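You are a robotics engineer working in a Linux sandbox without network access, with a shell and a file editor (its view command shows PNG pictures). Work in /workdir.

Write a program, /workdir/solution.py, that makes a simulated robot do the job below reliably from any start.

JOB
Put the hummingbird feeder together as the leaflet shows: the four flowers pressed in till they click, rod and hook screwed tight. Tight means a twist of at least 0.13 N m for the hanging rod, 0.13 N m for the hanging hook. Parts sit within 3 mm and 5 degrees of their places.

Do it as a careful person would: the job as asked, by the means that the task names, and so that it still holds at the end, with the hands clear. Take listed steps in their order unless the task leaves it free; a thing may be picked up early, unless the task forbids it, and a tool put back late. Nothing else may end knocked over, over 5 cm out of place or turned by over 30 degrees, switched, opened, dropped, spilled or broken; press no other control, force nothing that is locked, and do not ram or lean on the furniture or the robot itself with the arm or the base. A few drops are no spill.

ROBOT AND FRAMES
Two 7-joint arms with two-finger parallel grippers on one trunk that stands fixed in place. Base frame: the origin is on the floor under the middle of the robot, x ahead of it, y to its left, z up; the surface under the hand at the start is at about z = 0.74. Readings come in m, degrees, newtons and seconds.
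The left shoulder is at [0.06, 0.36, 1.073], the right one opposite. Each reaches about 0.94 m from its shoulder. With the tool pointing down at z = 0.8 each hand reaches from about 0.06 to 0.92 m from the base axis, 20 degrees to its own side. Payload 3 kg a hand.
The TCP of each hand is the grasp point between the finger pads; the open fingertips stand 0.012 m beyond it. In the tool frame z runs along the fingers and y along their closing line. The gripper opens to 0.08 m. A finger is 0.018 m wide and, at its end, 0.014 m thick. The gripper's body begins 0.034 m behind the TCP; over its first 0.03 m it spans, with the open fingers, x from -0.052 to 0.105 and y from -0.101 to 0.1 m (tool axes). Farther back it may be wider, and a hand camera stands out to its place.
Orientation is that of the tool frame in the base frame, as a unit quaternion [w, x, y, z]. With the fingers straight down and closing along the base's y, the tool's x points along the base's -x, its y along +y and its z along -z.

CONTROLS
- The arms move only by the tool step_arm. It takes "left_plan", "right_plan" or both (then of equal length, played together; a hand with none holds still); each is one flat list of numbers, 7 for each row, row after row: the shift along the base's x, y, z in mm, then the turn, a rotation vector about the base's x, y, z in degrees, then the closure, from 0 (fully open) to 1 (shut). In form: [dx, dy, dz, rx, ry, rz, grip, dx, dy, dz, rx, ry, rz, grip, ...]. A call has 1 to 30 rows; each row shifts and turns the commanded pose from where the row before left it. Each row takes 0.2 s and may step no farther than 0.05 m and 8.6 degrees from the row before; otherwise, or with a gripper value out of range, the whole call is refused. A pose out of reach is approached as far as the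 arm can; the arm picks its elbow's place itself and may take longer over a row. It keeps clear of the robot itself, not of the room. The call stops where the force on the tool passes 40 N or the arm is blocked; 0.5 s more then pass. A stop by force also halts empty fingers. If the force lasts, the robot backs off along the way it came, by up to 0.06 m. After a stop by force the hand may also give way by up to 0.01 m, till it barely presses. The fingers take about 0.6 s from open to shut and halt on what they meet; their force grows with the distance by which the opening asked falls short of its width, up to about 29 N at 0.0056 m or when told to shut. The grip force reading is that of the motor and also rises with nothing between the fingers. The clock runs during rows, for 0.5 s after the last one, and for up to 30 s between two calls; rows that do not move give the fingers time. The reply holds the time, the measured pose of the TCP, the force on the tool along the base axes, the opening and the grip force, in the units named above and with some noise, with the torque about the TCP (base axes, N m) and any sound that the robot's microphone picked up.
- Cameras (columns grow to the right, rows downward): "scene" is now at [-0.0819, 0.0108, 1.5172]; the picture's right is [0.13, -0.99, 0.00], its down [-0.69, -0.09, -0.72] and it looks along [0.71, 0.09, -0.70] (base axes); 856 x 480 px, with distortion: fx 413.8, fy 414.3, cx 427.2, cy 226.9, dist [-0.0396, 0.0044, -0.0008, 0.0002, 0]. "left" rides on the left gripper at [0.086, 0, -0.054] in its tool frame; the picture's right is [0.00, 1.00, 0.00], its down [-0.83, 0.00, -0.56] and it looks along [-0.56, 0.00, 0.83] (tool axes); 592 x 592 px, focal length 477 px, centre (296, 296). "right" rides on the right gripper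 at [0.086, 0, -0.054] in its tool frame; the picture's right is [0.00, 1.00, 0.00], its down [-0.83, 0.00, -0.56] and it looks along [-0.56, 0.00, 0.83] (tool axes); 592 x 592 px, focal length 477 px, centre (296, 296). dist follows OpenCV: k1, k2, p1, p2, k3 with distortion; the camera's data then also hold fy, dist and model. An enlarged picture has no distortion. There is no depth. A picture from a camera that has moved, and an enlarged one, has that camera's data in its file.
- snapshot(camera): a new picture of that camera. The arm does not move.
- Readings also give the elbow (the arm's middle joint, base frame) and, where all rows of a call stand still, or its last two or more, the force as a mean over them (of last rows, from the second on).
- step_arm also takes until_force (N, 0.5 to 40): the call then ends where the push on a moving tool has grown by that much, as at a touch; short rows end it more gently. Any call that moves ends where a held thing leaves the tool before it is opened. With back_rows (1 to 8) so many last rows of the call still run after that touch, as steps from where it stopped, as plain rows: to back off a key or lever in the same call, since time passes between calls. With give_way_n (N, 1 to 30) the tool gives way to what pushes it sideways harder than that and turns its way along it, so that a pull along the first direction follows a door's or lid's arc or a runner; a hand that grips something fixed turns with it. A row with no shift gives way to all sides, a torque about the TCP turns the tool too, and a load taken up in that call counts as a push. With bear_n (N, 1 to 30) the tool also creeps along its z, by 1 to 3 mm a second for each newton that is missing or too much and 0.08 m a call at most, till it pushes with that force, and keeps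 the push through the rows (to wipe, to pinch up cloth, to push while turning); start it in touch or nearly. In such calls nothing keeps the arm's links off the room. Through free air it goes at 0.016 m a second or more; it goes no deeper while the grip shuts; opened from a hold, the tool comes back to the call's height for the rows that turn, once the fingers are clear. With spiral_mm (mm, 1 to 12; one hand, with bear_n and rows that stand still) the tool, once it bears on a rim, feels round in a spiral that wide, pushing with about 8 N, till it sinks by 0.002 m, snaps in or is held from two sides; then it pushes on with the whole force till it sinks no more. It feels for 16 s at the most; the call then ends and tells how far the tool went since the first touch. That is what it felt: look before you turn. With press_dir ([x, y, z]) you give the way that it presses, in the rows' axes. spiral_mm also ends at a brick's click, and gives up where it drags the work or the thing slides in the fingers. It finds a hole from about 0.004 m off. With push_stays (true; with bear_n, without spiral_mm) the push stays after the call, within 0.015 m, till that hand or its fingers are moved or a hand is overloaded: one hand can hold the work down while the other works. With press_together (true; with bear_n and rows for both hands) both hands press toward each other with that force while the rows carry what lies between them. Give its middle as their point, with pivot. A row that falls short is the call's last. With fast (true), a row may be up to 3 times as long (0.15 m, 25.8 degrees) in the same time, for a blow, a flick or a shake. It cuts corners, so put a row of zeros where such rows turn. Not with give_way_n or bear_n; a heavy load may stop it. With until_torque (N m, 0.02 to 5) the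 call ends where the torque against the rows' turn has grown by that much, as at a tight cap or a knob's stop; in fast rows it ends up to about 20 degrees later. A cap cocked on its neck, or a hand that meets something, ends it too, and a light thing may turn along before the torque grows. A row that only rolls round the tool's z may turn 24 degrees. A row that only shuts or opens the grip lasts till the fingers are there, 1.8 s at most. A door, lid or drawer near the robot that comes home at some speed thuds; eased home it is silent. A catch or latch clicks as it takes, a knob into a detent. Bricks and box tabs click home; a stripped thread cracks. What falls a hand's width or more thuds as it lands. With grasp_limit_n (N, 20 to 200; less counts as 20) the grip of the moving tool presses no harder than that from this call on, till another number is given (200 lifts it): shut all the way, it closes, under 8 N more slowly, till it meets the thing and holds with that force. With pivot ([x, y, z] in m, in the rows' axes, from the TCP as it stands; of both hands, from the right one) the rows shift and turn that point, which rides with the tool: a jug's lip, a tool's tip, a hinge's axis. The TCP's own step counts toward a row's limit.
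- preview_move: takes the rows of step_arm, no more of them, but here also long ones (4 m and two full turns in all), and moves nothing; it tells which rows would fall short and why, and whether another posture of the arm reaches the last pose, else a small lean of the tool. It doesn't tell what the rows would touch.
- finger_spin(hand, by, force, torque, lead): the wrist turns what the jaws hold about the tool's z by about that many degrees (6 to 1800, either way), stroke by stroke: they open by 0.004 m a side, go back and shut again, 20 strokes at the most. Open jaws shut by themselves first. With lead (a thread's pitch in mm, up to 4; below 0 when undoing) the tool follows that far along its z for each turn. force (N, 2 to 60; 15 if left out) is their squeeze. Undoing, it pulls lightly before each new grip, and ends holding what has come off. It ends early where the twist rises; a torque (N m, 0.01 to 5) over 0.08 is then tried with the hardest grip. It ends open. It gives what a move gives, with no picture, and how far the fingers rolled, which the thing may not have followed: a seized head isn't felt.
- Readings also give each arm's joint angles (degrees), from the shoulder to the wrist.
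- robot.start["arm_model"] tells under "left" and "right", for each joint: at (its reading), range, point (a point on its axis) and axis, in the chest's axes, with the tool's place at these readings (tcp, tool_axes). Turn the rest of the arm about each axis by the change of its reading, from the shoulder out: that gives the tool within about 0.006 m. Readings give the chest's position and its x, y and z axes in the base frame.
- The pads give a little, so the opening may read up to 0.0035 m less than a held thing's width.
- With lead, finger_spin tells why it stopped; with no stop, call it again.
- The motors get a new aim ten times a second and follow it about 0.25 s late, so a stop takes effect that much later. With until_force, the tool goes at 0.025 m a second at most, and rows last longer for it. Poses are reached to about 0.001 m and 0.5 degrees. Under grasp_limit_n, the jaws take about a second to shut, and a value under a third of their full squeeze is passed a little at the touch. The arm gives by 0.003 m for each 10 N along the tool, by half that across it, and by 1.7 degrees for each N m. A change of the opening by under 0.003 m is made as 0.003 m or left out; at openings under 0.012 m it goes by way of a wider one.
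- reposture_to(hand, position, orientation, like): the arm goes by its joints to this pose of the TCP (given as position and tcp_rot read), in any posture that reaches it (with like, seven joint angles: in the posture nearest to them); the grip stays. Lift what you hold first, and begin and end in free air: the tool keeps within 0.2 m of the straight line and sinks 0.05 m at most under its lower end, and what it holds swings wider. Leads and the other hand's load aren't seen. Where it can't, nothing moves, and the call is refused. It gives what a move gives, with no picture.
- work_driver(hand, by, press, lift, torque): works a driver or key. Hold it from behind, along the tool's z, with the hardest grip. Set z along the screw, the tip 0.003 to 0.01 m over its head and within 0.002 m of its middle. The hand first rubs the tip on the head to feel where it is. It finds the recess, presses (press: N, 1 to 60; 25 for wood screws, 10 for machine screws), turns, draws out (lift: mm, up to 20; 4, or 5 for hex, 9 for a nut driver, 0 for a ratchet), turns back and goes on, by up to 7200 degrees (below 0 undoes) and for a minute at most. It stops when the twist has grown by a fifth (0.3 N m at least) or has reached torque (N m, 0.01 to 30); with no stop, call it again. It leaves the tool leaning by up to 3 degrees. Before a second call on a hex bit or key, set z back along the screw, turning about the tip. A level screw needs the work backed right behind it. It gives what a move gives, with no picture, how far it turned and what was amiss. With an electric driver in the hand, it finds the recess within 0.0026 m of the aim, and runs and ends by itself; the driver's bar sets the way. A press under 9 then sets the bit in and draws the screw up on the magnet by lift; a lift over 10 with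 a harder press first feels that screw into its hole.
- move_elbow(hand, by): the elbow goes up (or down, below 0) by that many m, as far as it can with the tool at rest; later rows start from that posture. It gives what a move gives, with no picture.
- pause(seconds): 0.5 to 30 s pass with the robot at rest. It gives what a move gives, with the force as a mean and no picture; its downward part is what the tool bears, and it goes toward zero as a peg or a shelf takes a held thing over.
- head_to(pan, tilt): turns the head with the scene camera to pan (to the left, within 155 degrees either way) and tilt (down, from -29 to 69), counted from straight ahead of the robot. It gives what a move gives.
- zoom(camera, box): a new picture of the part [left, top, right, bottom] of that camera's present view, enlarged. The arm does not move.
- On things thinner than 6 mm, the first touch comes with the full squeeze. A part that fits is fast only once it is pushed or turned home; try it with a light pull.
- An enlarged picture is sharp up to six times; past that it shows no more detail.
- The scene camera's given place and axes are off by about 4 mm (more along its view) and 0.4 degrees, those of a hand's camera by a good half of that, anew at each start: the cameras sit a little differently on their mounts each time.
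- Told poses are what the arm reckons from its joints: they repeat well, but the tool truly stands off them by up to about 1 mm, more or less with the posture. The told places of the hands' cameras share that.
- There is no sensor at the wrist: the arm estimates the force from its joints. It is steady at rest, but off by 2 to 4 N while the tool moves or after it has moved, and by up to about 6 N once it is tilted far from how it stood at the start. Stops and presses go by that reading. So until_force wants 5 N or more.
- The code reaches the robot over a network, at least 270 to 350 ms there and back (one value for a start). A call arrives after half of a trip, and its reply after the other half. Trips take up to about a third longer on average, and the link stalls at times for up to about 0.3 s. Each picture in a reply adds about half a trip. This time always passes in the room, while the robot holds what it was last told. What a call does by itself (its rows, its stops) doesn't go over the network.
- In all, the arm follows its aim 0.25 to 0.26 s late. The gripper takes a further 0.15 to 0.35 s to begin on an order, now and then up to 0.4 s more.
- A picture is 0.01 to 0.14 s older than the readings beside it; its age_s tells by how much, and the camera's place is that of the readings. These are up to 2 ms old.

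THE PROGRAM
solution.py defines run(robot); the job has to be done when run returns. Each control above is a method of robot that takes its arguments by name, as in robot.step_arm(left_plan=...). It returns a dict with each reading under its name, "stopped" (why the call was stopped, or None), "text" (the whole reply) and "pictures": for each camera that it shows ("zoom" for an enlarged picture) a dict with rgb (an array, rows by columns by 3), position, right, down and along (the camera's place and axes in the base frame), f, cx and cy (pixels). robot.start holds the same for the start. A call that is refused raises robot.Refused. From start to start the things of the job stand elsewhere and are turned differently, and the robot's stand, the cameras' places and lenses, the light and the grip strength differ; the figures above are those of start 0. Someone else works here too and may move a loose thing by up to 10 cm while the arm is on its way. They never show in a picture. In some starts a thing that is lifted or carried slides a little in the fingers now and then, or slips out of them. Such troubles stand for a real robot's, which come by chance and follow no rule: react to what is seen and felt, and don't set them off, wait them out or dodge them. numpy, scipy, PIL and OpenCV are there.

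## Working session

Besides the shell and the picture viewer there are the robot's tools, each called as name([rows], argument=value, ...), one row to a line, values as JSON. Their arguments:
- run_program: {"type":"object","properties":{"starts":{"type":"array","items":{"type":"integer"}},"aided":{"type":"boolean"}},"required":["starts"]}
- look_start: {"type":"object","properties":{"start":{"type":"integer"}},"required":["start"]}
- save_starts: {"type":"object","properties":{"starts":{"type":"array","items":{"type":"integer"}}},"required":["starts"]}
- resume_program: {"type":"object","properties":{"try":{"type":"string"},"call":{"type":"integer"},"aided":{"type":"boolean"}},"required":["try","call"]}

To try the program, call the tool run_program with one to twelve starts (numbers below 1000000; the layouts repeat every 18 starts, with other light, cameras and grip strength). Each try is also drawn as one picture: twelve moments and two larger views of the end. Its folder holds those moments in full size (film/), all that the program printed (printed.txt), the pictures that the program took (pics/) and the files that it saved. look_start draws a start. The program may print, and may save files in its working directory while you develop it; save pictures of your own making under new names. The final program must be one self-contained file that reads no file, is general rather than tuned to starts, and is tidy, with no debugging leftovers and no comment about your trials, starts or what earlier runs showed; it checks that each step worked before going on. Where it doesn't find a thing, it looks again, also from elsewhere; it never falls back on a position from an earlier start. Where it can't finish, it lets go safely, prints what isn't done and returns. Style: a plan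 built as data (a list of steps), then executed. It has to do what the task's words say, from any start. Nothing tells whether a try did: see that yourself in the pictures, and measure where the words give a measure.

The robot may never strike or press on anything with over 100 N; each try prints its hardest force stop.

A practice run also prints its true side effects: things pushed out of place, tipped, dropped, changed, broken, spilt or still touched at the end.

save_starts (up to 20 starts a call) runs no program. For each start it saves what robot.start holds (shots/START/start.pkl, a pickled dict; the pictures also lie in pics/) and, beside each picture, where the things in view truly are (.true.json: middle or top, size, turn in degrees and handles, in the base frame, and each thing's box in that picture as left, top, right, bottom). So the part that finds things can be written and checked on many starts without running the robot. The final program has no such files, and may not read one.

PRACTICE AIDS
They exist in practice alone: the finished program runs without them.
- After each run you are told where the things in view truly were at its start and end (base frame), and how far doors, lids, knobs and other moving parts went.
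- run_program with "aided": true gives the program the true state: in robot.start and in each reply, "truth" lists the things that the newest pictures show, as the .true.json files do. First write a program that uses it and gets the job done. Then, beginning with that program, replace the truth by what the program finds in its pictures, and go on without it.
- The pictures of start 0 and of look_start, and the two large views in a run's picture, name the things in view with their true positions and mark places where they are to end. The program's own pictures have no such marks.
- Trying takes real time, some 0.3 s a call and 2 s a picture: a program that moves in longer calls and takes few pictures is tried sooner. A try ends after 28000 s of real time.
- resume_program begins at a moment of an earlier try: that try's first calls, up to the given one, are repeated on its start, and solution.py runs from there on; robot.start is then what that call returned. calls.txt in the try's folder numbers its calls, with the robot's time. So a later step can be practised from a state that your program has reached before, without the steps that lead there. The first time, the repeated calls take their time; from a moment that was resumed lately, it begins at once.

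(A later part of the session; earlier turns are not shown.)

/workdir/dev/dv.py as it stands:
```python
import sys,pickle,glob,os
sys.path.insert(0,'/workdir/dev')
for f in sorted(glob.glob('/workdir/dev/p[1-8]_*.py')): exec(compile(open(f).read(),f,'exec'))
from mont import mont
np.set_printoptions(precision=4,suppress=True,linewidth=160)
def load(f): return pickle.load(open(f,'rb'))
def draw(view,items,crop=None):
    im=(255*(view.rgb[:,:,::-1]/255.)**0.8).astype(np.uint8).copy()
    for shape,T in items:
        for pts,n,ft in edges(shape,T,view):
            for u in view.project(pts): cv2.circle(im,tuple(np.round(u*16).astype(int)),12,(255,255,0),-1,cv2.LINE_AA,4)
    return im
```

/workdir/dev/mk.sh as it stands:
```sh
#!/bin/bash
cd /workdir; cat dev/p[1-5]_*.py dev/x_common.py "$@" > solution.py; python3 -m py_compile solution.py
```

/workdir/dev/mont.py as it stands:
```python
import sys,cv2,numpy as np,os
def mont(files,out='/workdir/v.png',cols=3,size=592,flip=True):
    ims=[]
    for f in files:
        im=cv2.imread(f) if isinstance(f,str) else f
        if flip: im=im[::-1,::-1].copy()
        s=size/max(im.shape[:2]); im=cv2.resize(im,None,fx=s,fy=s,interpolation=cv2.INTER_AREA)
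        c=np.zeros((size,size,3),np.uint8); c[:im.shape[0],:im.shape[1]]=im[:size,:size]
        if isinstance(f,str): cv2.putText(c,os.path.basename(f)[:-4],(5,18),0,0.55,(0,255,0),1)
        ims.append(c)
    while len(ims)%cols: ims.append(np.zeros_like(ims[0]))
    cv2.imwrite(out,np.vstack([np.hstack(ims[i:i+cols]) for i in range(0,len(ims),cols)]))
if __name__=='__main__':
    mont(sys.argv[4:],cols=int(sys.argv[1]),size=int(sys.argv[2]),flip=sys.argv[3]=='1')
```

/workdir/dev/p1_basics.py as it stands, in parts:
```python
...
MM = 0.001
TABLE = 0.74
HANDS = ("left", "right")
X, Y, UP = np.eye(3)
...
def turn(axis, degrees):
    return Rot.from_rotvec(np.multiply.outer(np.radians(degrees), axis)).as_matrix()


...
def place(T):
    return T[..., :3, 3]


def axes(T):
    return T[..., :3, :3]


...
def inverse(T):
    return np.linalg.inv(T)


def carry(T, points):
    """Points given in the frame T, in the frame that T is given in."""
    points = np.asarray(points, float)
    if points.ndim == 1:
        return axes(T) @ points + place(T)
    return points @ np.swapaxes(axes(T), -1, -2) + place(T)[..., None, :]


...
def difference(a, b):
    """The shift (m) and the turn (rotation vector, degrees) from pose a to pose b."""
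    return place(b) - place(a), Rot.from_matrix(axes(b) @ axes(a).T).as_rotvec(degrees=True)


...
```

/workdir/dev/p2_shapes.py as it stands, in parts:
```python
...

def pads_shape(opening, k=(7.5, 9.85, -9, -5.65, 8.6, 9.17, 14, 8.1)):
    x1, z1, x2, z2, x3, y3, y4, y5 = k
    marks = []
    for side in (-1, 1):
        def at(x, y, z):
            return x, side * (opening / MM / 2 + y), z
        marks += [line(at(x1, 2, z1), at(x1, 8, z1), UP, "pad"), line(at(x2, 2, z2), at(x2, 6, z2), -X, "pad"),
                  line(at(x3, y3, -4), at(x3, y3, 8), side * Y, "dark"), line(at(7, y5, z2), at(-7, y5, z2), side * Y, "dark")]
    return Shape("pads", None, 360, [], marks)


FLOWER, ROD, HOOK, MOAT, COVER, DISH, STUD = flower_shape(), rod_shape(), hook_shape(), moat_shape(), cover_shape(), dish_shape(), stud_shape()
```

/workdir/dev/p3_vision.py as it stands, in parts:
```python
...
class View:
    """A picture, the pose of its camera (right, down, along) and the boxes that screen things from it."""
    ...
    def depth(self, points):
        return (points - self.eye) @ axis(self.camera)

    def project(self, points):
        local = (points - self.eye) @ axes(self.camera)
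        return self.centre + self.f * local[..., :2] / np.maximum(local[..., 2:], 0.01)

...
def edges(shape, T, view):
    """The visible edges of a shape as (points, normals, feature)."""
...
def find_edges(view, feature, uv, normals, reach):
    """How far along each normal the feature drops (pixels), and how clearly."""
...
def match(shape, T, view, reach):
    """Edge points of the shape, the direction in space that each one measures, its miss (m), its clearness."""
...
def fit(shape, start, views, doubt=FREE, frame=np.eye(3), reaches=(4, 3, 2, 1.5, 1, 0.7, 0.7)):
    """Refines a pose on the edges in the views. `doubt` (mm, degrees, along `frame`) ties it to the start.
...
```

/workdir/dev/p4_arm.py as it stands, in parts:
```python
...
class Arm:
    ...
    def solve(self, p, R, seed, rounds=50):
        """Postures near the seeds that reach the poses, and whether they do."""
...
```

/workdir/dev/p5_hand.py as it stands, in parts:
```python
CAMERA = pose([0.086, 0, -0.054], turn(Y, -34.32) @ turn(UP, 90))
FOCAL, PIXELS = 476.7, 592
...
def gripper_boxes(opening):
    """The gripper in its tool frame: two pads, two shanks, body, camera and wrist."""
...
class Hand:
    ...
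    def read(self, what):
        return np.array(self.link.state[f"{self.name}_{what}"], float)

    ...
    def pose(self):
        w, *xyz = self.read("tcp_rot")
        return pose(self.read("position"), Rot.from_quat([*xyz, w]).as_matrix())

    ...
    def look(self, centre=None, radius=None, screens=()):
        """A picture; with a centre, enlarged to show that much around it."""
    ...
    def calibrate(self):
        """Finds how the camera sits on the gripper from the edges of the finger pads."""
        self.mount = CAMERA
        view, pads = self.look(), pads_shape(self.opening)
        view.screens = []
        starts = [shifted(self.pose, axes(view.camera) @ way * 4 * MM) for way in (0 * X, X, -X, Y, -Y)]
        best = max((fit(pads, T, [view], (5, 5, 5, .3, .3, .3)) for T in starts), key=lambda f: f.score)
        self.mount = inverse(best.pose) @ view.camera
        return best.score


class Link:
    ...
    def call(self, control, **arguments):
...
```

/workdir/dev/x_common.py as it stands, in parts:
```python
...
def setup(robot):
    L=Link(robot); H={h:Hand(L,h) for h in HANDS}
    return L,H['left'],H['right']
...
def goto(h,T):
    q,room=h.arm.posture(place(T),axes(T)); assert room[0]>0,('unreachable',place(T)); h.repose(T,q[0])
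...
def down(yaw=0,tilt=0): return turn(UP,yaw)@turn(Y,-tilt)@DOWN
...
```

View /workdir/v.png

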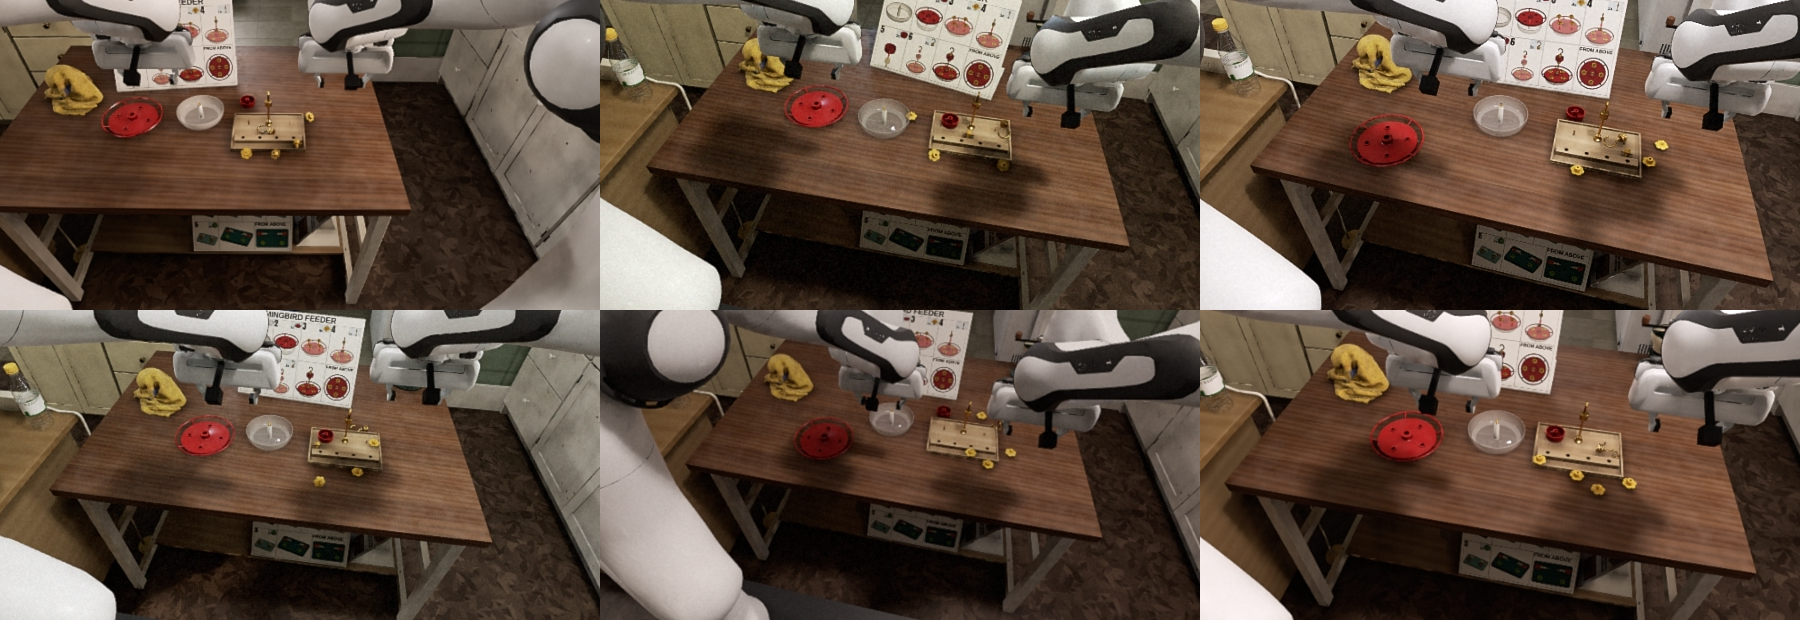

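```bash
cd /workdir; cat > dev/t.py <<'E'
exec(open('/workdir/dev/dv.py').read())
from scipy.optimize import least_squares
res=[]
for s in (1,2,3,4):
  for hand in HANDS:
    D=[load(f) for f in sorted(glob.glob(f'runs/021_start{s}/cal_{hand}_*.pkl'))]
    if not D: continue
    t=[t for d in D for t in d['truth'] if 'cover' in t['name']][-1]
    C=pose(t['centre'][:2]+[TABLE],turn(UP,t['yaw'])); M=D[0]['mount']
    # joint estimate: mount (6) and cover (x,y,z,yaw)
    for it,reach in enumerate((4,3,2,1.5,1,.7,.7,.7)):
        H=np.diag([1/.005**2]*3+[1/.01**2]*3+[1e2,1e2,1/.0002**2,1]);g=np.zeros(10);sc=[]
        for d in D:
            tool=d['tool']; scr=[(tool@pose(c),h+.5*MM) for c,h in gripper_boxes(d['opening'])[:4]]
            v=View(d,tool@M,scr); pts,way,miss,clear=match(COVER,C,v,reach*MM)
            w=clear/(1+(miss/(.35*reach*MM))**2)**2*40/len(miss)/(.2*MM)**2
            J=np.c_[-way@axes(tool),-np.cross(pts-v.eye,way)@axes(tool),way,np.cross(pts-place(C),way)[:,2]]
            H+=J.T@(J*w[:,None]); g+=J.T@(miss*w); sc.append(np.mean(clear*(abs(miss)<.45*MM)))
        st=np.linalg.solve(H,g); M=pose(place(M)+st[:3],Rot.from_rotvec(st[3:6]).as_matrix()@axes(M)); C=pose(place(C)+st[6:9],turn(UP,np.degrees(st[9]))@axes(C))
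    M0=D[0]['mount']
    err=lambda p,A: (carry(M@inverse(A),p)-p)/MM
    print(s,hand,'sc',np.round(np.mean(sc),2),'cover-truth',np.round((place(C)[:2]-t['centre'][:2])/MM,1),'true-nominal',np.round(difference(CAMERA,M)[0]/MM,1),np.round(difference(CAMERA,M)[1],2),'err@tcp',np.round(err(np.zeros(3),M0),2),'@100',np.round(err(UP*.1,M0),2))
    res.append((s,hand,M))
pickle.dump(res,open('dev/mounts.pkl','wb'))
E
python3 dev/t.py
```

```text
1 left sc 0.88 cover-truth [-0.4 -0.2] true-nominal [ 4.3  1.3 -5.3] [-0.07 -0.09  0.27] err@tcp [ 0.59 -0.13  0.12] @100 [0.51 0.1  0.12]
1 right sc 0.92 cover-truth [-0.3 -0.4] true-nominal [-1.5  2.8  0.3] [ 0.1   0.24 -0.18] err@tcp [0.29 0.01 0.23] @100 [0.53 0.03 0.23]
2 left sc 0.88 cover-truth [0.1 0.3] true-nominal [ 0.4 -0.  -3.3] [ 0.15  0.18 -1.38] err@tcp [ 0.33 -0.04  0.48] @100 [ 0.81 -0.06  0.48]
2 right sc 0.84 cover-truth [0.1 0.9] true-nominal [ 1.3  0.1 -1.4] [0.04 0.27 0.06] err@tcp [ 0.25 -0.02  0.56] @100 [ 0.65 -0.04  0.56]
3 left sc 0.81 cover-truth [-0.6  0.5] true-nominal [-1.6 -6.7 -3.2] [ 0.06  0.15 -1.72] err@tcp [-0.1   0.11  0.21] @100 [0.3  0.2  0.21]
3 right sc 0.85 cover-truth [-0.6  0.8] true-nominal [-1.8  2.1 -1.4] [-0.09  0.24  1.23] err@tcp [ 0.21 -0.14  0.16] @100 [0.57 0.24 0.16]
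4 left sc 0.85 cover-truth [ 0.3 -0.6] true-nominal [ 3.4 -0.6 -5.6] [-0.03  0.   -0.19] err@tcp [ 0.37 -0.07  0.52] @100 [0.45 0.11 0.52]
4 right sc 0.79 cover-truth [ 0.5 -0.6] true-nominal [2.1 1.5 0.2] [0.23 0.18 1.15] err@tcp [0.33 0.3  0.4 ] @100 [0.6 0.1 0.4]
```

```bash
cd /workdir; cat > dev/t.py <<'E'
exec(open('/workdir/dev/dv.py').read())
res=load('dev/mounts.pkl')
k=np.array((7.5, 9.85, -9, -5.65, 8.6, 9.17, 14, 8.1))
def misses(k):
    out=[]
    for s,hand,M in res:
        d=load(f'runs/021_start{s}/pads_{hand}.pkl'); v=View(d,M); sh=pads_shape(d['opening'],k); row=[]
        for pts,n,ft in edges(sh,pose(),v):
            off,cl=find_edges(v,ft,v.project(pts),n,6); row.append(np.median(off)*v.depth(pts).mean()/v.f/MM)
        out.append(row)
    return np.array(out)
m=misses(k); print(np.round(m,2)); print(m.mean(0))
for j,i in ((0,1),(1,3),(2,5),(3,7)):
    kk=k.copy(); kk[i]+=.2; slope=(misses(kk).mean(0)-m.mean(0))[[j,j+4]].mean()/.2; k[i]-=m.mean(0)[[j,j+4]].mean()/slope
print(np.round(k,2)); print(misses(k).mean(0))
CAM=pose([0.086, 0, -0.054], turn(Y, -34.2) @ turn(UP, 90))
for dbt in ((5,5,5,.3,.3,.3),(5,5,5,.15,.15,1.2),(5,5,5,.05,.05,1.2)):
  print(dbt)
  for s,hand,M in res:
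    d=load(f'runs/021_start{s}/pads_{hand}.pkl'); v=View(d,CAM); sh=pads_shape(d['opening'],k)
    best=max((fit(sh,pose(axes(CAM)@w*4*MM),[v],dbt,reaches=(4,3,2,1.5,1,.7,.7,.7,.7)) for w in (0*X,X,-X,Y,-Y)),key=lambda f:f.score)
    M0=inverse(best.pose)@CAM
    err=lambda p: np.round((carry(M@inverse(M0),p)-p)/MM,2)
    print(s,hand,round(best.score,2),np.round(difference(M0,M)[1],2),err(np.zeros(3)),err(UP*.1),err(np.array([-.14,0,.28])))
E
python3 dev/t.py
```

```text
[[ 0.89 -0.71  0.48  0.01  0.26 -0.23 -0.03 -0.02]
 [ 0.3  -0.33  0.01 -0.19  0.88 -0.35  0.28 -0.19]
 [-0.06 -0.19 -0.28 -0.29  1.27 -1.27  0.53 -0.39]
 [ 0.65 -0.72  0.1  -0.41  0.67 -0.71  0.08 -0.4 ]
 [-0.85  0.23 -0.66 -0.25  0.98 -1.26  0.74  0.07]
 [ 0.98 -1.03  0.62 -0.06 -0.41  0.39 -0.42 -0.11]
 [ 0.78 -0.8   0.21 -0.35  0.61 -0.74  0.06 -0.31]
 [ 1.14 -1.    0.32 -0.45  0.19 -0.16  0.02 -0.11]]
[ 0.4796 -0.5673  0.1001 -0.2479  0.5568 -0.5402  0.1566 -0.1831]
[ 7.5  10.49 -9.   -5.09  8.6   9.32 14.    8.25]
[-0.0346 -0.0118 -0.0279  0.1002  0.0423  0.0198  0.0286  0.1515]
(5, 5, 5, 0.3, 0.3, 0.3)
1 left 1.0 [-0.13 -0.15  0.33] [ 0.33 -0.14 -0.28] [ 0.06  0.09 -0.28] [-0.41 -0.31 -0.65]
1 right 0.99 [ 0.    0.03 -0.26] [ 0.08  0.   -0.19] [ 0.12 -0.   -0.19] [ 0.2   0.63 -0.13]
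2 left 1.0 [ 0.01  0.17 -1.26] [ 0.08 -0.04  0.06] [ 0.37 -0.06  0.06] [0.93 2.98 0.47]
2 right 0.93 [0.01 0.12 0.  ] [ 0.01 -0.02  0.13] [ 0.21 -0.04  0.13] [ 0.59 -0.07  0.42]
3 left 0.98 [-0.05  0.1  -1.75] [-0.31  0.14 -0.22] [-0.14  0.23 -0.22] [0.25 4.66 0.02]
3 right 1.0 [-0.22  0.11  1.14] [-0.03 -0.15 -0.26] [ 0.16  0.23 -0.26] [ 0.52 -1.88  0.01]
4 left 1.0 [-0.11 -0.07 -0.04] [ 0.12 -0.07  0.1 ] [-0.    0.11  0.1 ] [-0.22  0.54 -0.06]
4 right 0.98 [0.11 0.01 1.13] [ 0.16  0.27 -0.05] [ 0.18  0.08 -0.05] [ 0.24 -3.03 -0.03]
(5, 5, 5, 0.15, 0.15, 1.2)
1 left 1.0 [-0.08 -0.19  0.43] [ 0.33 -0.1  -0.28] [-0.01  0.03 -0.28] [-0.61 -0.77 -0.75]
1 right 0.99 [ 0.04  0.1  -0.3 ] [ 0.1   0.01 -0.17] [ 0.27 -0.06 -0.17] [0.59 0.56 0.07]
2 left 1.0 [ 0.13  0.09 -1.08] [0.08 0.04 0.07] [ 0.24 -0.18  0.07] [0.54 2.06 0.29]
2 right 0.93 [ 0.01  0.14 -0.01] [ 0.01 -0.02  0.13] [ 0.26 -0.04  0.13] [ 0.71 -0.06  0.48]
3 left 1.0 [ 0.02  0.05 -1.67] [-0.29  0.18 -0.21] [-0.2   0.15 -0.21] [ 0.03  4.18 -0.08]
3 right 1.0 [-0.16  0.12  1.21] [-0.03 -0.12 -0.26] [ 0.17  0.17 -0.26] [ 0.56 -2.27  0.03]
4 left 1.0 [-0.02 -0.1   0.1 ] [ 0.12 -0.01  0.11] [-0.06  0.02  0.11] [-0.39 -0.17 -0.15]
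4 right 0.98 [0.18 0.05 1.22] [ 0.16  0.31 -0.05] [ 0.25  0.   -0.05] [ 0.43 -3.55  0.06]
(5, 5, 5, 0.05, 0.05, 1.2)
1 left 1.0 [-0.07 -0.2   0.43] [ 0.33 -0.1  -0.28] [-0.03  0.03 -0.28] [-0.66 -0.79 -0.78]
1 right 0.99 [ 0.09  0.12 -0.24] [ 0.1   0.04 -0.16] [ 0.31 -0.12 -0.16] [0.69 0.19 0.14]
2 left 1.0 [ 0.15  0.07 -1.05] [0.08 0.05 0.07] [ 0.19 -0.21  0.07] [0.42 1.89 0.24]
2 right 0.93 [0.03 0.15 0.03] [ 0.   -0.    0.13] [ 0.27 -0.06  0.13] [ 0.75 -0.24  0.51]
3 left 0.99 [ 0.05  0.03 -1.63] [-0.29  0.2  -0.22] [-0.23  0.11 -0.22] [-0.08  3.93 -0.13]
3 right 1.0 [-0.1   0.12  1.3 ] [-0.04 -0.08 -0.26] [ 0.17  0.1  -0.26] [ 0.59 -2.77  0.04]
4 left 1.0 [-0.03 -0.12  0.09] [ 0.12 -0.02  0.11] [-0.08  0.03  0.11] [-0.45 -0.07 -0.18]
4 right 0.98 [0.22 0.06 1.29] [ 0.16  0.34 -0.04] [ 0.26 -0.04 -0.04] [ 0.49 -3.89  0.09]
```

```bash
cd /workdir; sed -i 's/def pads_shape(opening, k=(7.5, 9.85, -9, -5.65, 8.6, 9.17, 14, 8.1))/def pads_shape(opening, k=(7.5, 10.5, -9, -5.1, 8.6, 9.3, 14, 8.25))/' dev/p2_shapes.py; sed -i 's/turn(Y, -34.32)/turn(Y, -34.15)/; s/(5, 5, 5, .3, .3, .3)/(5, 5, 5, .15, .15, .2)/' dev/p5_hand.py; cat > dev/t.py <<'E'
exec(open('/workdir/dev/dv.py').read())
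for s in (1,2,3,4):
  for hand in HANDS:
    D=[load(f) for f in sorted(glob.glob(f'runs/021_start{s}/cal_{hand}_*.pkl'))]
    t=[t for d in D for t in d['truth'] if 'cover' in t['name']][-1]
    d=load(f'runs/021_start{s}/pads_{hand}.pkl'); v=View(d,CAMERA); sh=pads_shape(d['opening'])
    best=max((fit(sh,pose(axes(CAMERA)@w*4*MM),[v],(5,5,5,.15,.15,.2)) for w in (0*X,X,-X,Y,-Y)),key=lambda f:f.score)
    M=inverse(best.pose)@CAMERA
    C=pose(t['centre'][:2]+[TABLE],turn(UP,t['yaw'])); out=[]
    for d in D:
        tool=d['tool']; scr=[(tool@pose(c),h+.5*MM) for c,h in gripper_boxes(d['opening'])[:4]]
        f=fit(COVER,C,[View(d,tool@M,scr)],(10,10,.01,.01,.01,10)); sh_,sp=difference(C,f.pose)
        out.append([*(sh_@axes(tool))[:2]/MM,sp[2]])
    out=np.array(out); print(s,hand,t['yaw'],'mean tool xy, yaw',out.mean(0).round(2),'sd',out.std(0).round(2))
E
python3 dev/t.py
```

```text
1 left -103.0 mean tool xy, yaw [ 0.16 -0.09 -0.39] sd [0.45 0.3  0.07]
1 right -103.0 mean tool xy, yaw [-0.15  0.1  -0.28] sd [0.3  0.41 0.07]
2 left 78.0 mean tool xy, yaw [-0.25  0.11 -0.23] sd [0.28 0.25 0.06]
2 right 78.0 mean tool xy, yaw [-0.23  0.04 -0.14] sd [0.66 0.65 0.08]
3 left 84.0 mean tool xy, yaw [ 0.41 -0.1   0.34] sd [0.41 0.66 0.11]
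3 right 84.0 mean tool xy, yaw [-0.12 -0.16  0.07] sd [0.65 0.77 0.05]
4 left -50.0 mean tool xy, yaw [ 0.08 -0.19 -0.39] sd [0.49 0.48 0.08]
4 right -50.0 mean tool xy, yaw [-0.16 -0.01 -0.36] sd [0.57 0.55 0.09]
```

```bash
cd /workdir; cat > dev/x14.py <<'E'
def pack(v): return dict(pic=dict(rgb=v.rgb,f=v.f,cx=v.centre[0]+.5,cy=v.centre[1]+.5),camera=v.camera,screens=v.screens)
def run(robot):
    L,l,r=setup(robot)
    print(round(l.calibrate(),2),round(r.calibrate(),2))
    out=[]
    for c in ((.73,-.1),(.73,.28)):
        c=np.array([*c,TABLE])
        for h,az in ((r,-130),(l,130)) if c[1]<0 else ((l,130),(r,-130)):
            goto(h,pose(c+turn(UP,az)@X*.2+UP*.375,down(az-180)))
        L.call('pause',seconds=.5)
        S=dict(centre=c,wide=[],zooms=[],truth={})
        for h in (l,r):
            S['wide'].append(pack(h.look())); L.call('pause',seconds=.5)
            S['truth'].update({t['name']+str(np.round(t['centre'],2)):t for t in L.state['truth']})
        for t in S['truth'].values():
            n=t['name']
            rad=.04 if 'flower' in n else .085 if 'rod' in n else .055 if 'hook' in n or 'moat' in n else .11 if 'dish' in n or 'cover' in n else 0
            if rad and (rad<.1)==(c[1]<0) and 'cloth' not in n:
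                S['zooms'].append((t,[pack(h.look(np.array(t['centre']),rad)) for h in (l,r)]))
        out.append(S)
    pickle.dump(out,open('survey.pkl','wb'))
E
dev/mk.sh dev/x14.py; python3 -c "
import json;[print(t) for t in json.load(open('shots/0/pics/000_scene.true.json'))]" | cut -c1-330
```

```text
time_s
things
```

run_program(starts=[0], aided=true)

```text
start 0: the program ran to its end; ended at 30 s after 34 calls; force stops 0; side effects: none; picture: runs/023_start0/film.png
truly, at the start (base frame, m): nectar dish middle [0.768, 0.102, 0.772], turned -135.0 degrees; feeder cover middle [0.633, 0.36, 0.752], turned -82.0 degrees; ant moat middle [0.858, -0.124, 0.752], turned -72.0 degrees; feeder flower middle [0.641, -0.103, 0.751], turned -128.0 degrees; feeder flower middle [0.718, -0.304, 0.753], turned 149.0 degrees; feeder flower middle [0.639, -0.201, 0.751], turned -6.0 degrees; feeder flower middle [0.81, -0.309, 0.751], turned 44.0 degrees; hanging rod middle [0.767, -0.135, 0.812], turned -90.0 degrees; hanging hook middle [0.727, -0.056, 0.758], turned 161.0 degrees; feeder parts board middle [0.735, -0.135, 0.753], turned -90.0 degrees
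truly, at the end (base frame, m): nectar dish middle [0.768, 0.102, 0.772], turned -135.0 degrees; feeder cover middle [0.633, 0.36, 0.752], turned -82.0 degrees; ant moat middle [0.858, -0.124, 0.752], turned -72.0 degrees; feeder flower middle [0.641, -0.103, 0.751], turned -128.0 degrees; feeder flower middle [0.718, -0.304, 0.753], turned 149.0 degrees; feeder flower middle [0.639, -0.201, 0.751], turned -6.0 degrees; feeder flower middle [0.81, -0.309, 0.751], turned 44.0 degrees; hanging rod middle [0.767, -0.135, 0.812], turned -90.0 degrees; hanging hook middle [0.727, -0.056, 0.758], turned 161.0 degrees
1.0 0.96
```

```bash
cd /workdir; cat > dev/t.py <<'E'
exec(open('/workdir/dev/dv.py').read())
S=load('runs/023_start0/survey.pkl')
ims=[w['pic']['rgb'][:,:,::-1] for s in S for w in s['wide']]
mont(ims,cols=4,size=480,flip=True); a=cv2.imread('v.png')
ims=[z['pic']['rgb'][:,:,::-1] for s in S for t,zz in s['zooms'] for z in zz][:16]
mont(ims,cols=8,size=240,flip=True); cv2.imwrite('v.png',np.vstack([a,cv2.imread('v.png')]))
print(list(S[0]['truth'].values())[:2])
E
python3 dev/t.py
```

```text
[{'name': 'nectar dish', 'centre': [0.768, 0.102, 0.772], 'size': [0.148, 0.148, 0.064], 'yaw': -135.0, 'tilt': 0, 'foot_top_z': [0.74, 0.804]}, {'name': 'feeder cover', 'centre': [0.633, 0.36, 0.752], 'size': [0.192, 0.192, 0.024], 'yaw': -82.0, 'tilt': 0, 'foot_top_z': [0.74, 0.764]}]
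```

View /workdir/v.png

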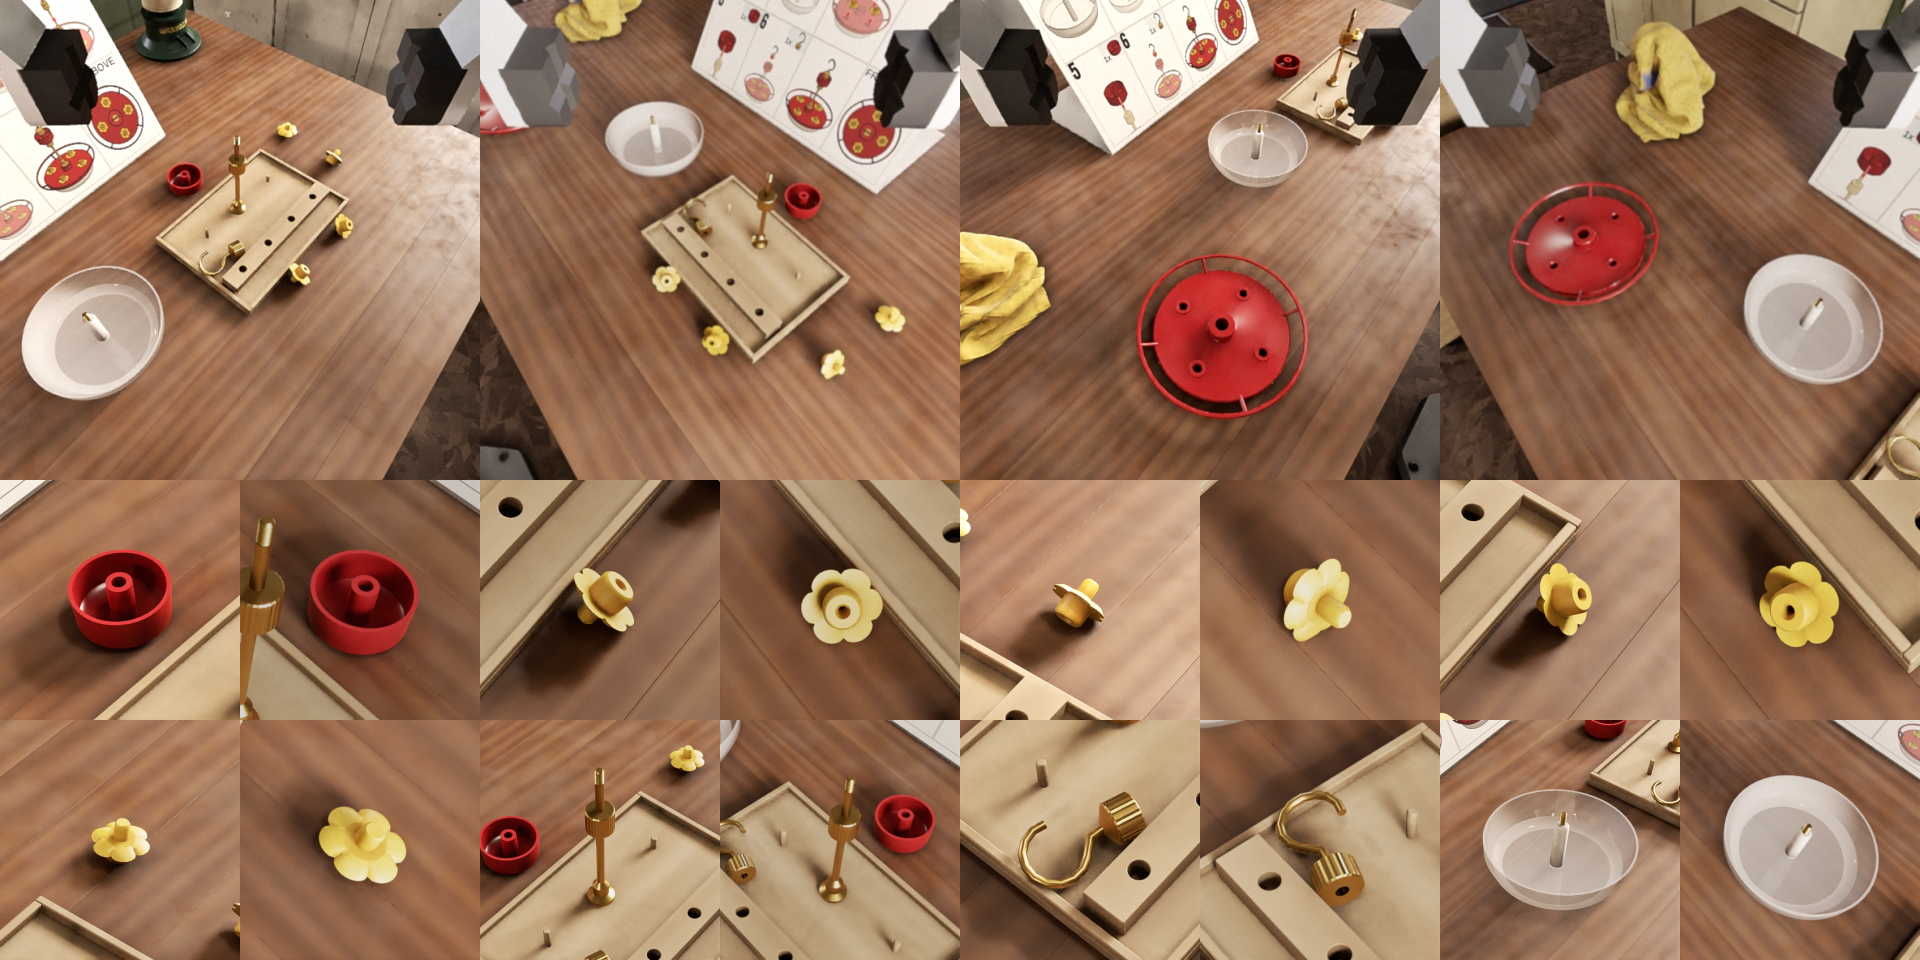

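run_program(starts=[1,2,3,4,5,6,7,8,9], aided=true)

```text
start 1: the program ran to its end; ended at 32 s after 34 calls; force stops 0; side effects: none; picture: runs/024_start1/film.png
truly, at the start (base frame, m): nectar dish middle [0.787, 0.116, 0.772], turned -88.0 degrees; feeder cover middle [0.655, 0.334, 0.752], turned -101.0 degrees; ant moat middle [0.767, -0.073, 0.76], turned -90.0 degrees; feeder flower middle [0.678, 0.029, 0.753], turned 14.0 degrees; feeder flower middle [0.638, -0.12, 0.751], turned 171.0 degrees; feeder flower middle [0.827, -0.26, 0.751], turned 171.0 degrees; feeder flower middle [0.641, -0.163, 0.751], turned -82.0 degrees; hanging rod middle [0.767, -0.135, 0.812], turned -90.0 degrees; hanging hook middle [0.671, -0.219, 0.778], turned -43.0 degrees; feeder parts board middle [0.735, -0.135, 0.753], turned -90.0 degrees
truly, at the end (base frame, m): nectar dish middle [0.787, 0.116, 0.772], turned -88.0 degrees; feeder cover middle [0.655, 0.334, 0.752], turned -101.0 degrees; ant moat middle [0.767, -0.073, 0.76], turned -90.0 degrees; feeder flower middle [0.678, 0.029, 0.753], turned 14.0 degrees; feeder flower middle [0.638, -0.12, 0.751], turned 171.0 degrees; feeder flower middle [0.827, -0.26, 0.751], turned 171.0 degrees; feeder flower middle [0.641, -0.163, 0.751], turned -82.0 degrees; hanging rod middle [0.767, -0.135, 0.812], turned -90.0 degrees; hanging hook middle [0.671, -0.219, 0.778], turned -43.0 degrees
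1.0 0.99

start 2: the program ran to its end; ended at 29 s after 34 calls; force stops 0; side effects: none; picture: runs/024_start2/film.png
truly, at the start (base frame, m): nectar dish middle [0.807, 0.232, 0.772], turned 80.0 degrees; feeder cover middle [0.793, 0.449, 0.752], turned 78.0 degrees; ant moat middle [0.872, 0.087, 0.752], turned 145.0 degrees; feeder flower middle [0.801, -0.114, 0.751], turned 43.0 degrees; feeder flower middle [0.64, 0.077, 0.751], turned -128.0 degrees; feeder flower middle [0.638, -0.008, 0.751], turned -108.0 degrees; feeder flower middle [0.67, -0.069, 0.76], turned 83.0 degrees; hanging rod middle [0.767, 0.015, 0.812], turned -90.0 degrees; hanging hook middle [0.732, 0.025, 0.756], turned 149.0 degrees; feeder parts board middle [0.735, 0.015, 0.753], turned -90.0 degrees
truly, at the end (base frame, m): nectar dish middle [0.807, 0.232, 0.772], turned 80.0 degrees; feeder cover middle [0.793, 0.449, 0.752], turned 78.0 degrees; ant moat middle [0.872, 0.087, 0.752], turned 145.0 degrees; feeder flower middle [0.801, -0.114, 0.751], turned 43.0 degrees; feeder flower middle [0.64, 0.077, 0.751], turned -128.0 degrees; feeder flower middle [0.638, -0.008, 0.751], turned -108.0 degrees; feeder flower middle [0.67, -0.069, 0.76], turned 83.0 degrees; hanging rod middle [0.767, 0.015, 0.812], turned -90.0 degrees; hanging hook middle [0.732, 0.025, 0.756], turned 149.0 degrees; feeder parts board middle [0.735, 0.015, 0.753], turned -90.0 degrees
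1.0 0.93

start 3: the program ran to its end; ended at 32 s after 34 calls; force stops 0; side effects: none; picture: runs/024_start3/film.png
truly, at the start (base frame, m): nectar dish middle [0.739, 0.157, 0.772], turned 0.0 degrees; feeder cover middle [0.762, 0.367, 0.752], turned 84.0 degrees; ant moat middle [0.766, -0.029, 0.76], turned -91.0 degrees; feeder flower middle [0.723, -0.085, 0.759], turned 91.0 degrees; feeder flower middle [0.636, 0.002, 0.751], turned -67.0 degrees; feeder flower middle [0.778, 0.083, 0.751], turned -108.0 degrees; feeder flower middle [0.635, -0.177, 0.751], turned -99.0 degrees; hanging rod middle [0.766, -0.091, 0.812], turned -91.0 degrees; hanging hook middle [0.763, -0.183, 0.756], turned -94.0 degrees; feeder parts board middle [0.734, -0.091, 0.753], turned -91.0 degrees
truly, at the end (base frame, m): nectar dish middle [0.739, 0.157, 0.772], turned 0.0 degrees; feeder cover middle [0.762, 0.367, 0.752], turned 84.0 degrees; ant moat middle [0.766, -0.029, 0.76], turned -91.0 degrees; feeder flower middle [0.723, -0.085, 0.759], turned 91.0 degrees; feeder flower middle [0.636, 0.002, 0.751], turned -67.0 degrees; feeder flower middle [0.778, 0.083, 0.751], turned -108.0 degrees; feeder flower middle [0.635, -0.177, 0.751], turned -99.0 degrees; hanging rod middle [0.766, -0.091, 0.812], turned -91.0 degrees; hanging hook middle [0.763, -0.183, 0.756], turned -94.0 degrees; feeder parts board middle [0.734, -0.091, 0.753], turned -91.0 degrees
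0.98 1.0

start 4: the program ran to its end; ended at 27 s after 34 calls; force stops 0; side effects: none; picture: runs/024_start4/film.png
truly, at the start (base frame, m): nectar dish middle [0.76, 0.075, 0.772], turned 5.0 degrees; feeder cover middle [0.664, 0.35, 0.752], turned -50.0 degrees; ant moat middle [0.858, -0.061, 0.752], turned -67.0 degrees; feeder flower middle [0.642, -0.017, 0.751], turned 129.0 degrees; feeder flower middle [0.727, -0.061, 0.759], turned -154.0 degrees; feeder flower middle [0.637, -0.108, 0.751], turned 112.0 degrees; feeder flower middle [0.672, -0.186, 0.759], turned -118.0 degrees; hanging rod middle [0.767, -0.135, 0.812], turned -90.0 degrees; hanging hook middle [0.776, -0.23, 0.759], turned -78.0 degrees; feeder parts board middle [0.735, -0.135, 0.753], turned -90.0 degrees
truly, at the end (base frame, m): nectar dish middle [0.76, 0.075, 0.772], turned 5.0 degrees; feeder cover middle [0.664, 0.35, 0.752], turned -50.0 degrees; ant moat middle [0.858, -0.061, 0.752], turned -67.0 degrees; feeder flower middle [0.642, -0.017, 0.751], turned 129.0 degrees; feeder flower middle [0.727, -0.061, 0.759], turned -154.0 degrees; feeder flower middle [0.637, -0.108, 0.751], turned 112.0 degrees; feeder flower middle [0.672, -0.186, 0.759], turned -118.0 degrees; hanging rod middle [0.767, -0.135, 0.812], turned -90.0 degrees; hanging hook middle [0.776, -0.23, 0.759], turned -78.0 degrees
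1.0 0.98

start 5: the program ran to its end; ended at 29 s after 34 calls; force stops 0; side effects: none; picture: runs/024_start5/film.png
truly, at the start (base frame, m): nectar dish middle [0.776, 0.177, 0.772], turned 31.0 degrees; feeder cover middle [0.616, 0.441, 0.752], turned 23.0 degrees; ant moat middle [0.848, -0.019, 0.752], turned -139.0 degrees; feeder flower middle [0.714, -0.214, 0.751], turned 79.0 degrees; feeder flower middle [0.787, -0.248, 0.751], turned 44.0 degrees; feeder flower middle [0.724, -0.158, 0.759], turned -109.0 degrees; feeder flower middle [0.64, -0.043, 0.751], turned 50.0 degrees; hanging rod middle [0.767, -0.085, 0.812], turned -90.0 degrees; hanging hook middle [0.767, -0.127, 0.756], turned -147.0 degrees; feeder parts board middle [0.735, -0.085, 0.753], turned -90.0 degrees
truly, at the end (base frame, m): nectar dish middle [0.776, 0.177, 0.772], turned 31.0 degrees; feeder cover middle [0.616, 0.441, 0.752], turned 23.0 degrees; ant moat middle [0.848, -0.019, 0.752], turned -139.0 degrees; feeder flower middle [0.714, -0.214, 0.751], turned 79.0 degrees; feeder flower middle [0.787, -0.248, 0.751], turned 44.0 degrees; feeder flower middle [0.724, -0.158, 0.759], turned -109.0 degrees; feeder flower middle [0.64, -0.043, 0.751], turned 50.0 degrees; hanging rod middle [0.767, -0.085, 0.812], turned -90.0 degrees; hanging hook middle [0.767, -0.127, 0.756], turned -147.0 degrees; feeder parts board middle [0.735, -0.085, 0.753], turned -90.0 degrees
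1.0 0.98

start 6: the program ran to its end; ended at 33 s after 34 calls; force stops 0; side effects: none; picture: runs/024_start6/film.png
truly, at the start (base frame, m): nectar dish middle [0.774, 0.117, 0.772], turned 2.0 degrees; feeder cover middle [0.672, 0.372, 0.752], turned 92.0 degrees; ant moat middle [0.767, -0.073, 0.76], turned -90.0 degrees; feeder flower middle [0.671, -0.141, 0.759], turned -175.0 degrees; feeder flower middle [0.793, 0.022, 0.751], turned 173.0 degrees; feeder flower middle [0.816, -0.303, 0.753], turned 139.0 degrees; feeder flower middle [0.649, -0.016, 0.751], turned 65.0 degrees; hanging rod middle [0.767, -0.135, 0.812], turned -90.0 degrees; hanging hook middle [0.736, -0.211, 0.756], turned -30.0 degrees; feeder parts board middle [0.735, -0.135, 0.753], turned -90.0 degrees
truly, at the end (base frame, m): nectar dish middle [0.774, 0.117, 0.772], turned 2.0 degrees; feeder cover middle [0.672, 0.372, 0.752], turned 92.0 degrees; ant moat middle [0.767, -0.073, 0.76], turned -90.0 degrees; feeder flower middle [0.671, -0.141, 0.759], turned -175.0 degrees; feeder flower middle [0.793, 0.022, 0.751], turned 173.0 degrees; feeder flower middle [0.816, -0.303, 0.753], turned 139.0 degrees; feeder flower middle [0.649, -0.016, 0.751], turned 65.0 degrees; hanging rod middle [0.767, -0.135, 0.812], turned -90.0 degrees; hanging hook middle [0.736, -0.211, 0.756], turned -30.0 degrees
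1.0 1.0

start 7: the program ran to its end; ended at 28 s after 34 calls; force stops 0; side effects: none; picture: runs/024_start7/film.png
truly, at the start (base frame, m): nectar dish middle [0.778, 0.176, 0.772], turned -106.0 degrees; feeder cover middle [0.647, 0.431, 0.752], turned 160.0 degrees; ant moat middle [0.861, -0.125, 0.752], turned -158.0 degrees; feeder flower middle [0.763, 0.042, 0.751], turned -81.0 degrees; feeder flower middle [0.64, -0.04, 0.751], turned -123.0 degrees; feeder flower middle [0.835, -0.194, 0.751], turned -91.0 degrees; feeder flower middle [0.732, -0.21, 0.751], turned 61.0 degrees; hanging rod middle [0.767, -0.085, 0.812], turned -90.0 degrees; hanging hook middle [0.64, -0.173, 0.754], turned 114.0 degrees
truly, at the end (base frame, m): nectar dish middle [0.778, 0.176, 0.772], turned -106.0 degrees; feeder cover middle [0.647, 0.431, 0.752], turned 160.0 degrees; ant moat middle [0.861, -0.125, 0.752], turned -158.0 degrees; feeder flower middle [0.763, 0.042, 0.751], turned -81.0 degrees; feeder flower middle [0.64, -0.04, 0.751], turned -123.0 degrees; feeder flower middle [0.835, -0.194, 0.751], turned -91.0 degrees; feeder flower middle [0.732, -0.21, 0.751], turned 61.0 degrees; hanging rod middle [0.767, -0.085, 0.812], turned -90.0 degrees; hanging hook middle [0.64, -0.173, 0.754], turned 114.0 degrees; feeder parts board middle [0.735, -0.085, 0.753], turned -90.0 degrees
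1.0 1.0

start 8: the program ran to its end; ended at 31 s after 34 calls; force stops 0; side effects: none; picture: runs/024_start8/film.png
truly, at the start (base frame, m): nectar dish middle [0.759, 0.155, 0.772], turned -72.0 degrees; feeder cover middle [0.725, 0.36, 0.752], turned -90.0 degrees; ant moat middle [0.767, -0.023, 0.76], turned -90.0 degrees; feeder flower middle [0.582, -0.015, 0.753], turned 120.0 degrees; feeder flower middle [0.758, -0.174, 0.759], turned -117.0 degrees; feeder flower middle [0.635, -0.121, 0.751], turned 44.0 degrees; feeder flower middle [0.722, 0.001, 0.759], turned -12.0 degrees; hanging rod middle [0.767, -0.085, 0.812], turned -90.0 degrees; hanging hook middle [0.832, -0.13, 0.748], turned -176.0 degrees; feeder parts board middle [0.735, -0.085, 0.753], turned -90.0 degrees
truly, at the end (base frame, m): nectar dish middle [0.759, 0.155, 0.772], turned -72.0 degrees; feeder cover middle [0.725, 0.36, 0.752], turned -90.0 degrees; ant moat middle [0.767, -0.023, 0.76], turned -90.0 degrees; feeder flower middle [0.582, -0.015, 0.753], turned 120.0 degrees; feeder flower middle [0.758, -0.174, 0.759], turned -117.0 degrees; feeder flower middle [0.635, -0.121, 0.751], turned 44.0 degrees; feeder flower middle [0.722, 0.001, 0.759], turned -12.0 degrees; hanging rod middle [0.767, -0.085, 0.812], turned -90.0 degrees; hanging hook middle [0.832, -0.13, 0.748], turned -176.0 degrees; feeder parts board middle [0.735, -0.085, 0.753], turned -90.0 degrees
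1.0 1.0

start 9: the program ran to its end; ended at 30 s after 34 calls; force stops 0; side effects: none; picture: runs/024_start9/film.png
truly, at the start (base frame, m): nectar dish middle [0.813, 0.115, 0.772], turned -20.0 degrees; feeder cover middle [0.672, 0.374, 0.752], turned 79.0 degrees; ant moat middle [0.856, -0.13, 0.752], turned -7.0 degrees; feeder flower middle [0.673, -0.26, 0.751], turned 156.0 degrees; feeder flower middle [0.605, -0.132, 0.751], turned 52.0 degrees; feeder flower middle [0.786, -0.21, 0.759], turned -17.0 degrees; feeder flower middle [0.638, -0.035, 0.751], turned -38.0 degrees; hanging rod middle [0.767, -0.135, 0.812], turned -90.0 degrees; hanging hook middle [0.807, -0.263, 0.748], turned 78.0 degrees; feeder parts board middle [0.735, -0.135, 0.753], turned -90.0 degrees
truly, at the end (base frame, m): nectar dish middle [0.813, 0.115, 0.772], turned -20.0 degrees; feeder cover middle [0.672, 0.374, 0.752], turned 79.0 degrees; ant moat middle [0.856, -0.13, 0.752], turned -7.0 degrees; feeder flower middle [0.673, -0.26, 0.751], turned 156.0 degrees; feeder flower middle [0.605, -0.132, 0.751], turned 52.0 degrees; feeder flower middle [0.786, -0.21, 0.759], turned -17.0 degrees; feeder flower middle [0.638, -0.035, 0.751], turned -38.0 degrees; hanging rod middle [0.767, -0.135, 0.812], turned -90.0 degrees; hanging hook middle [0.807, -0.263, 0.748], turned 78.0 degrees
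1.0 0.88
```

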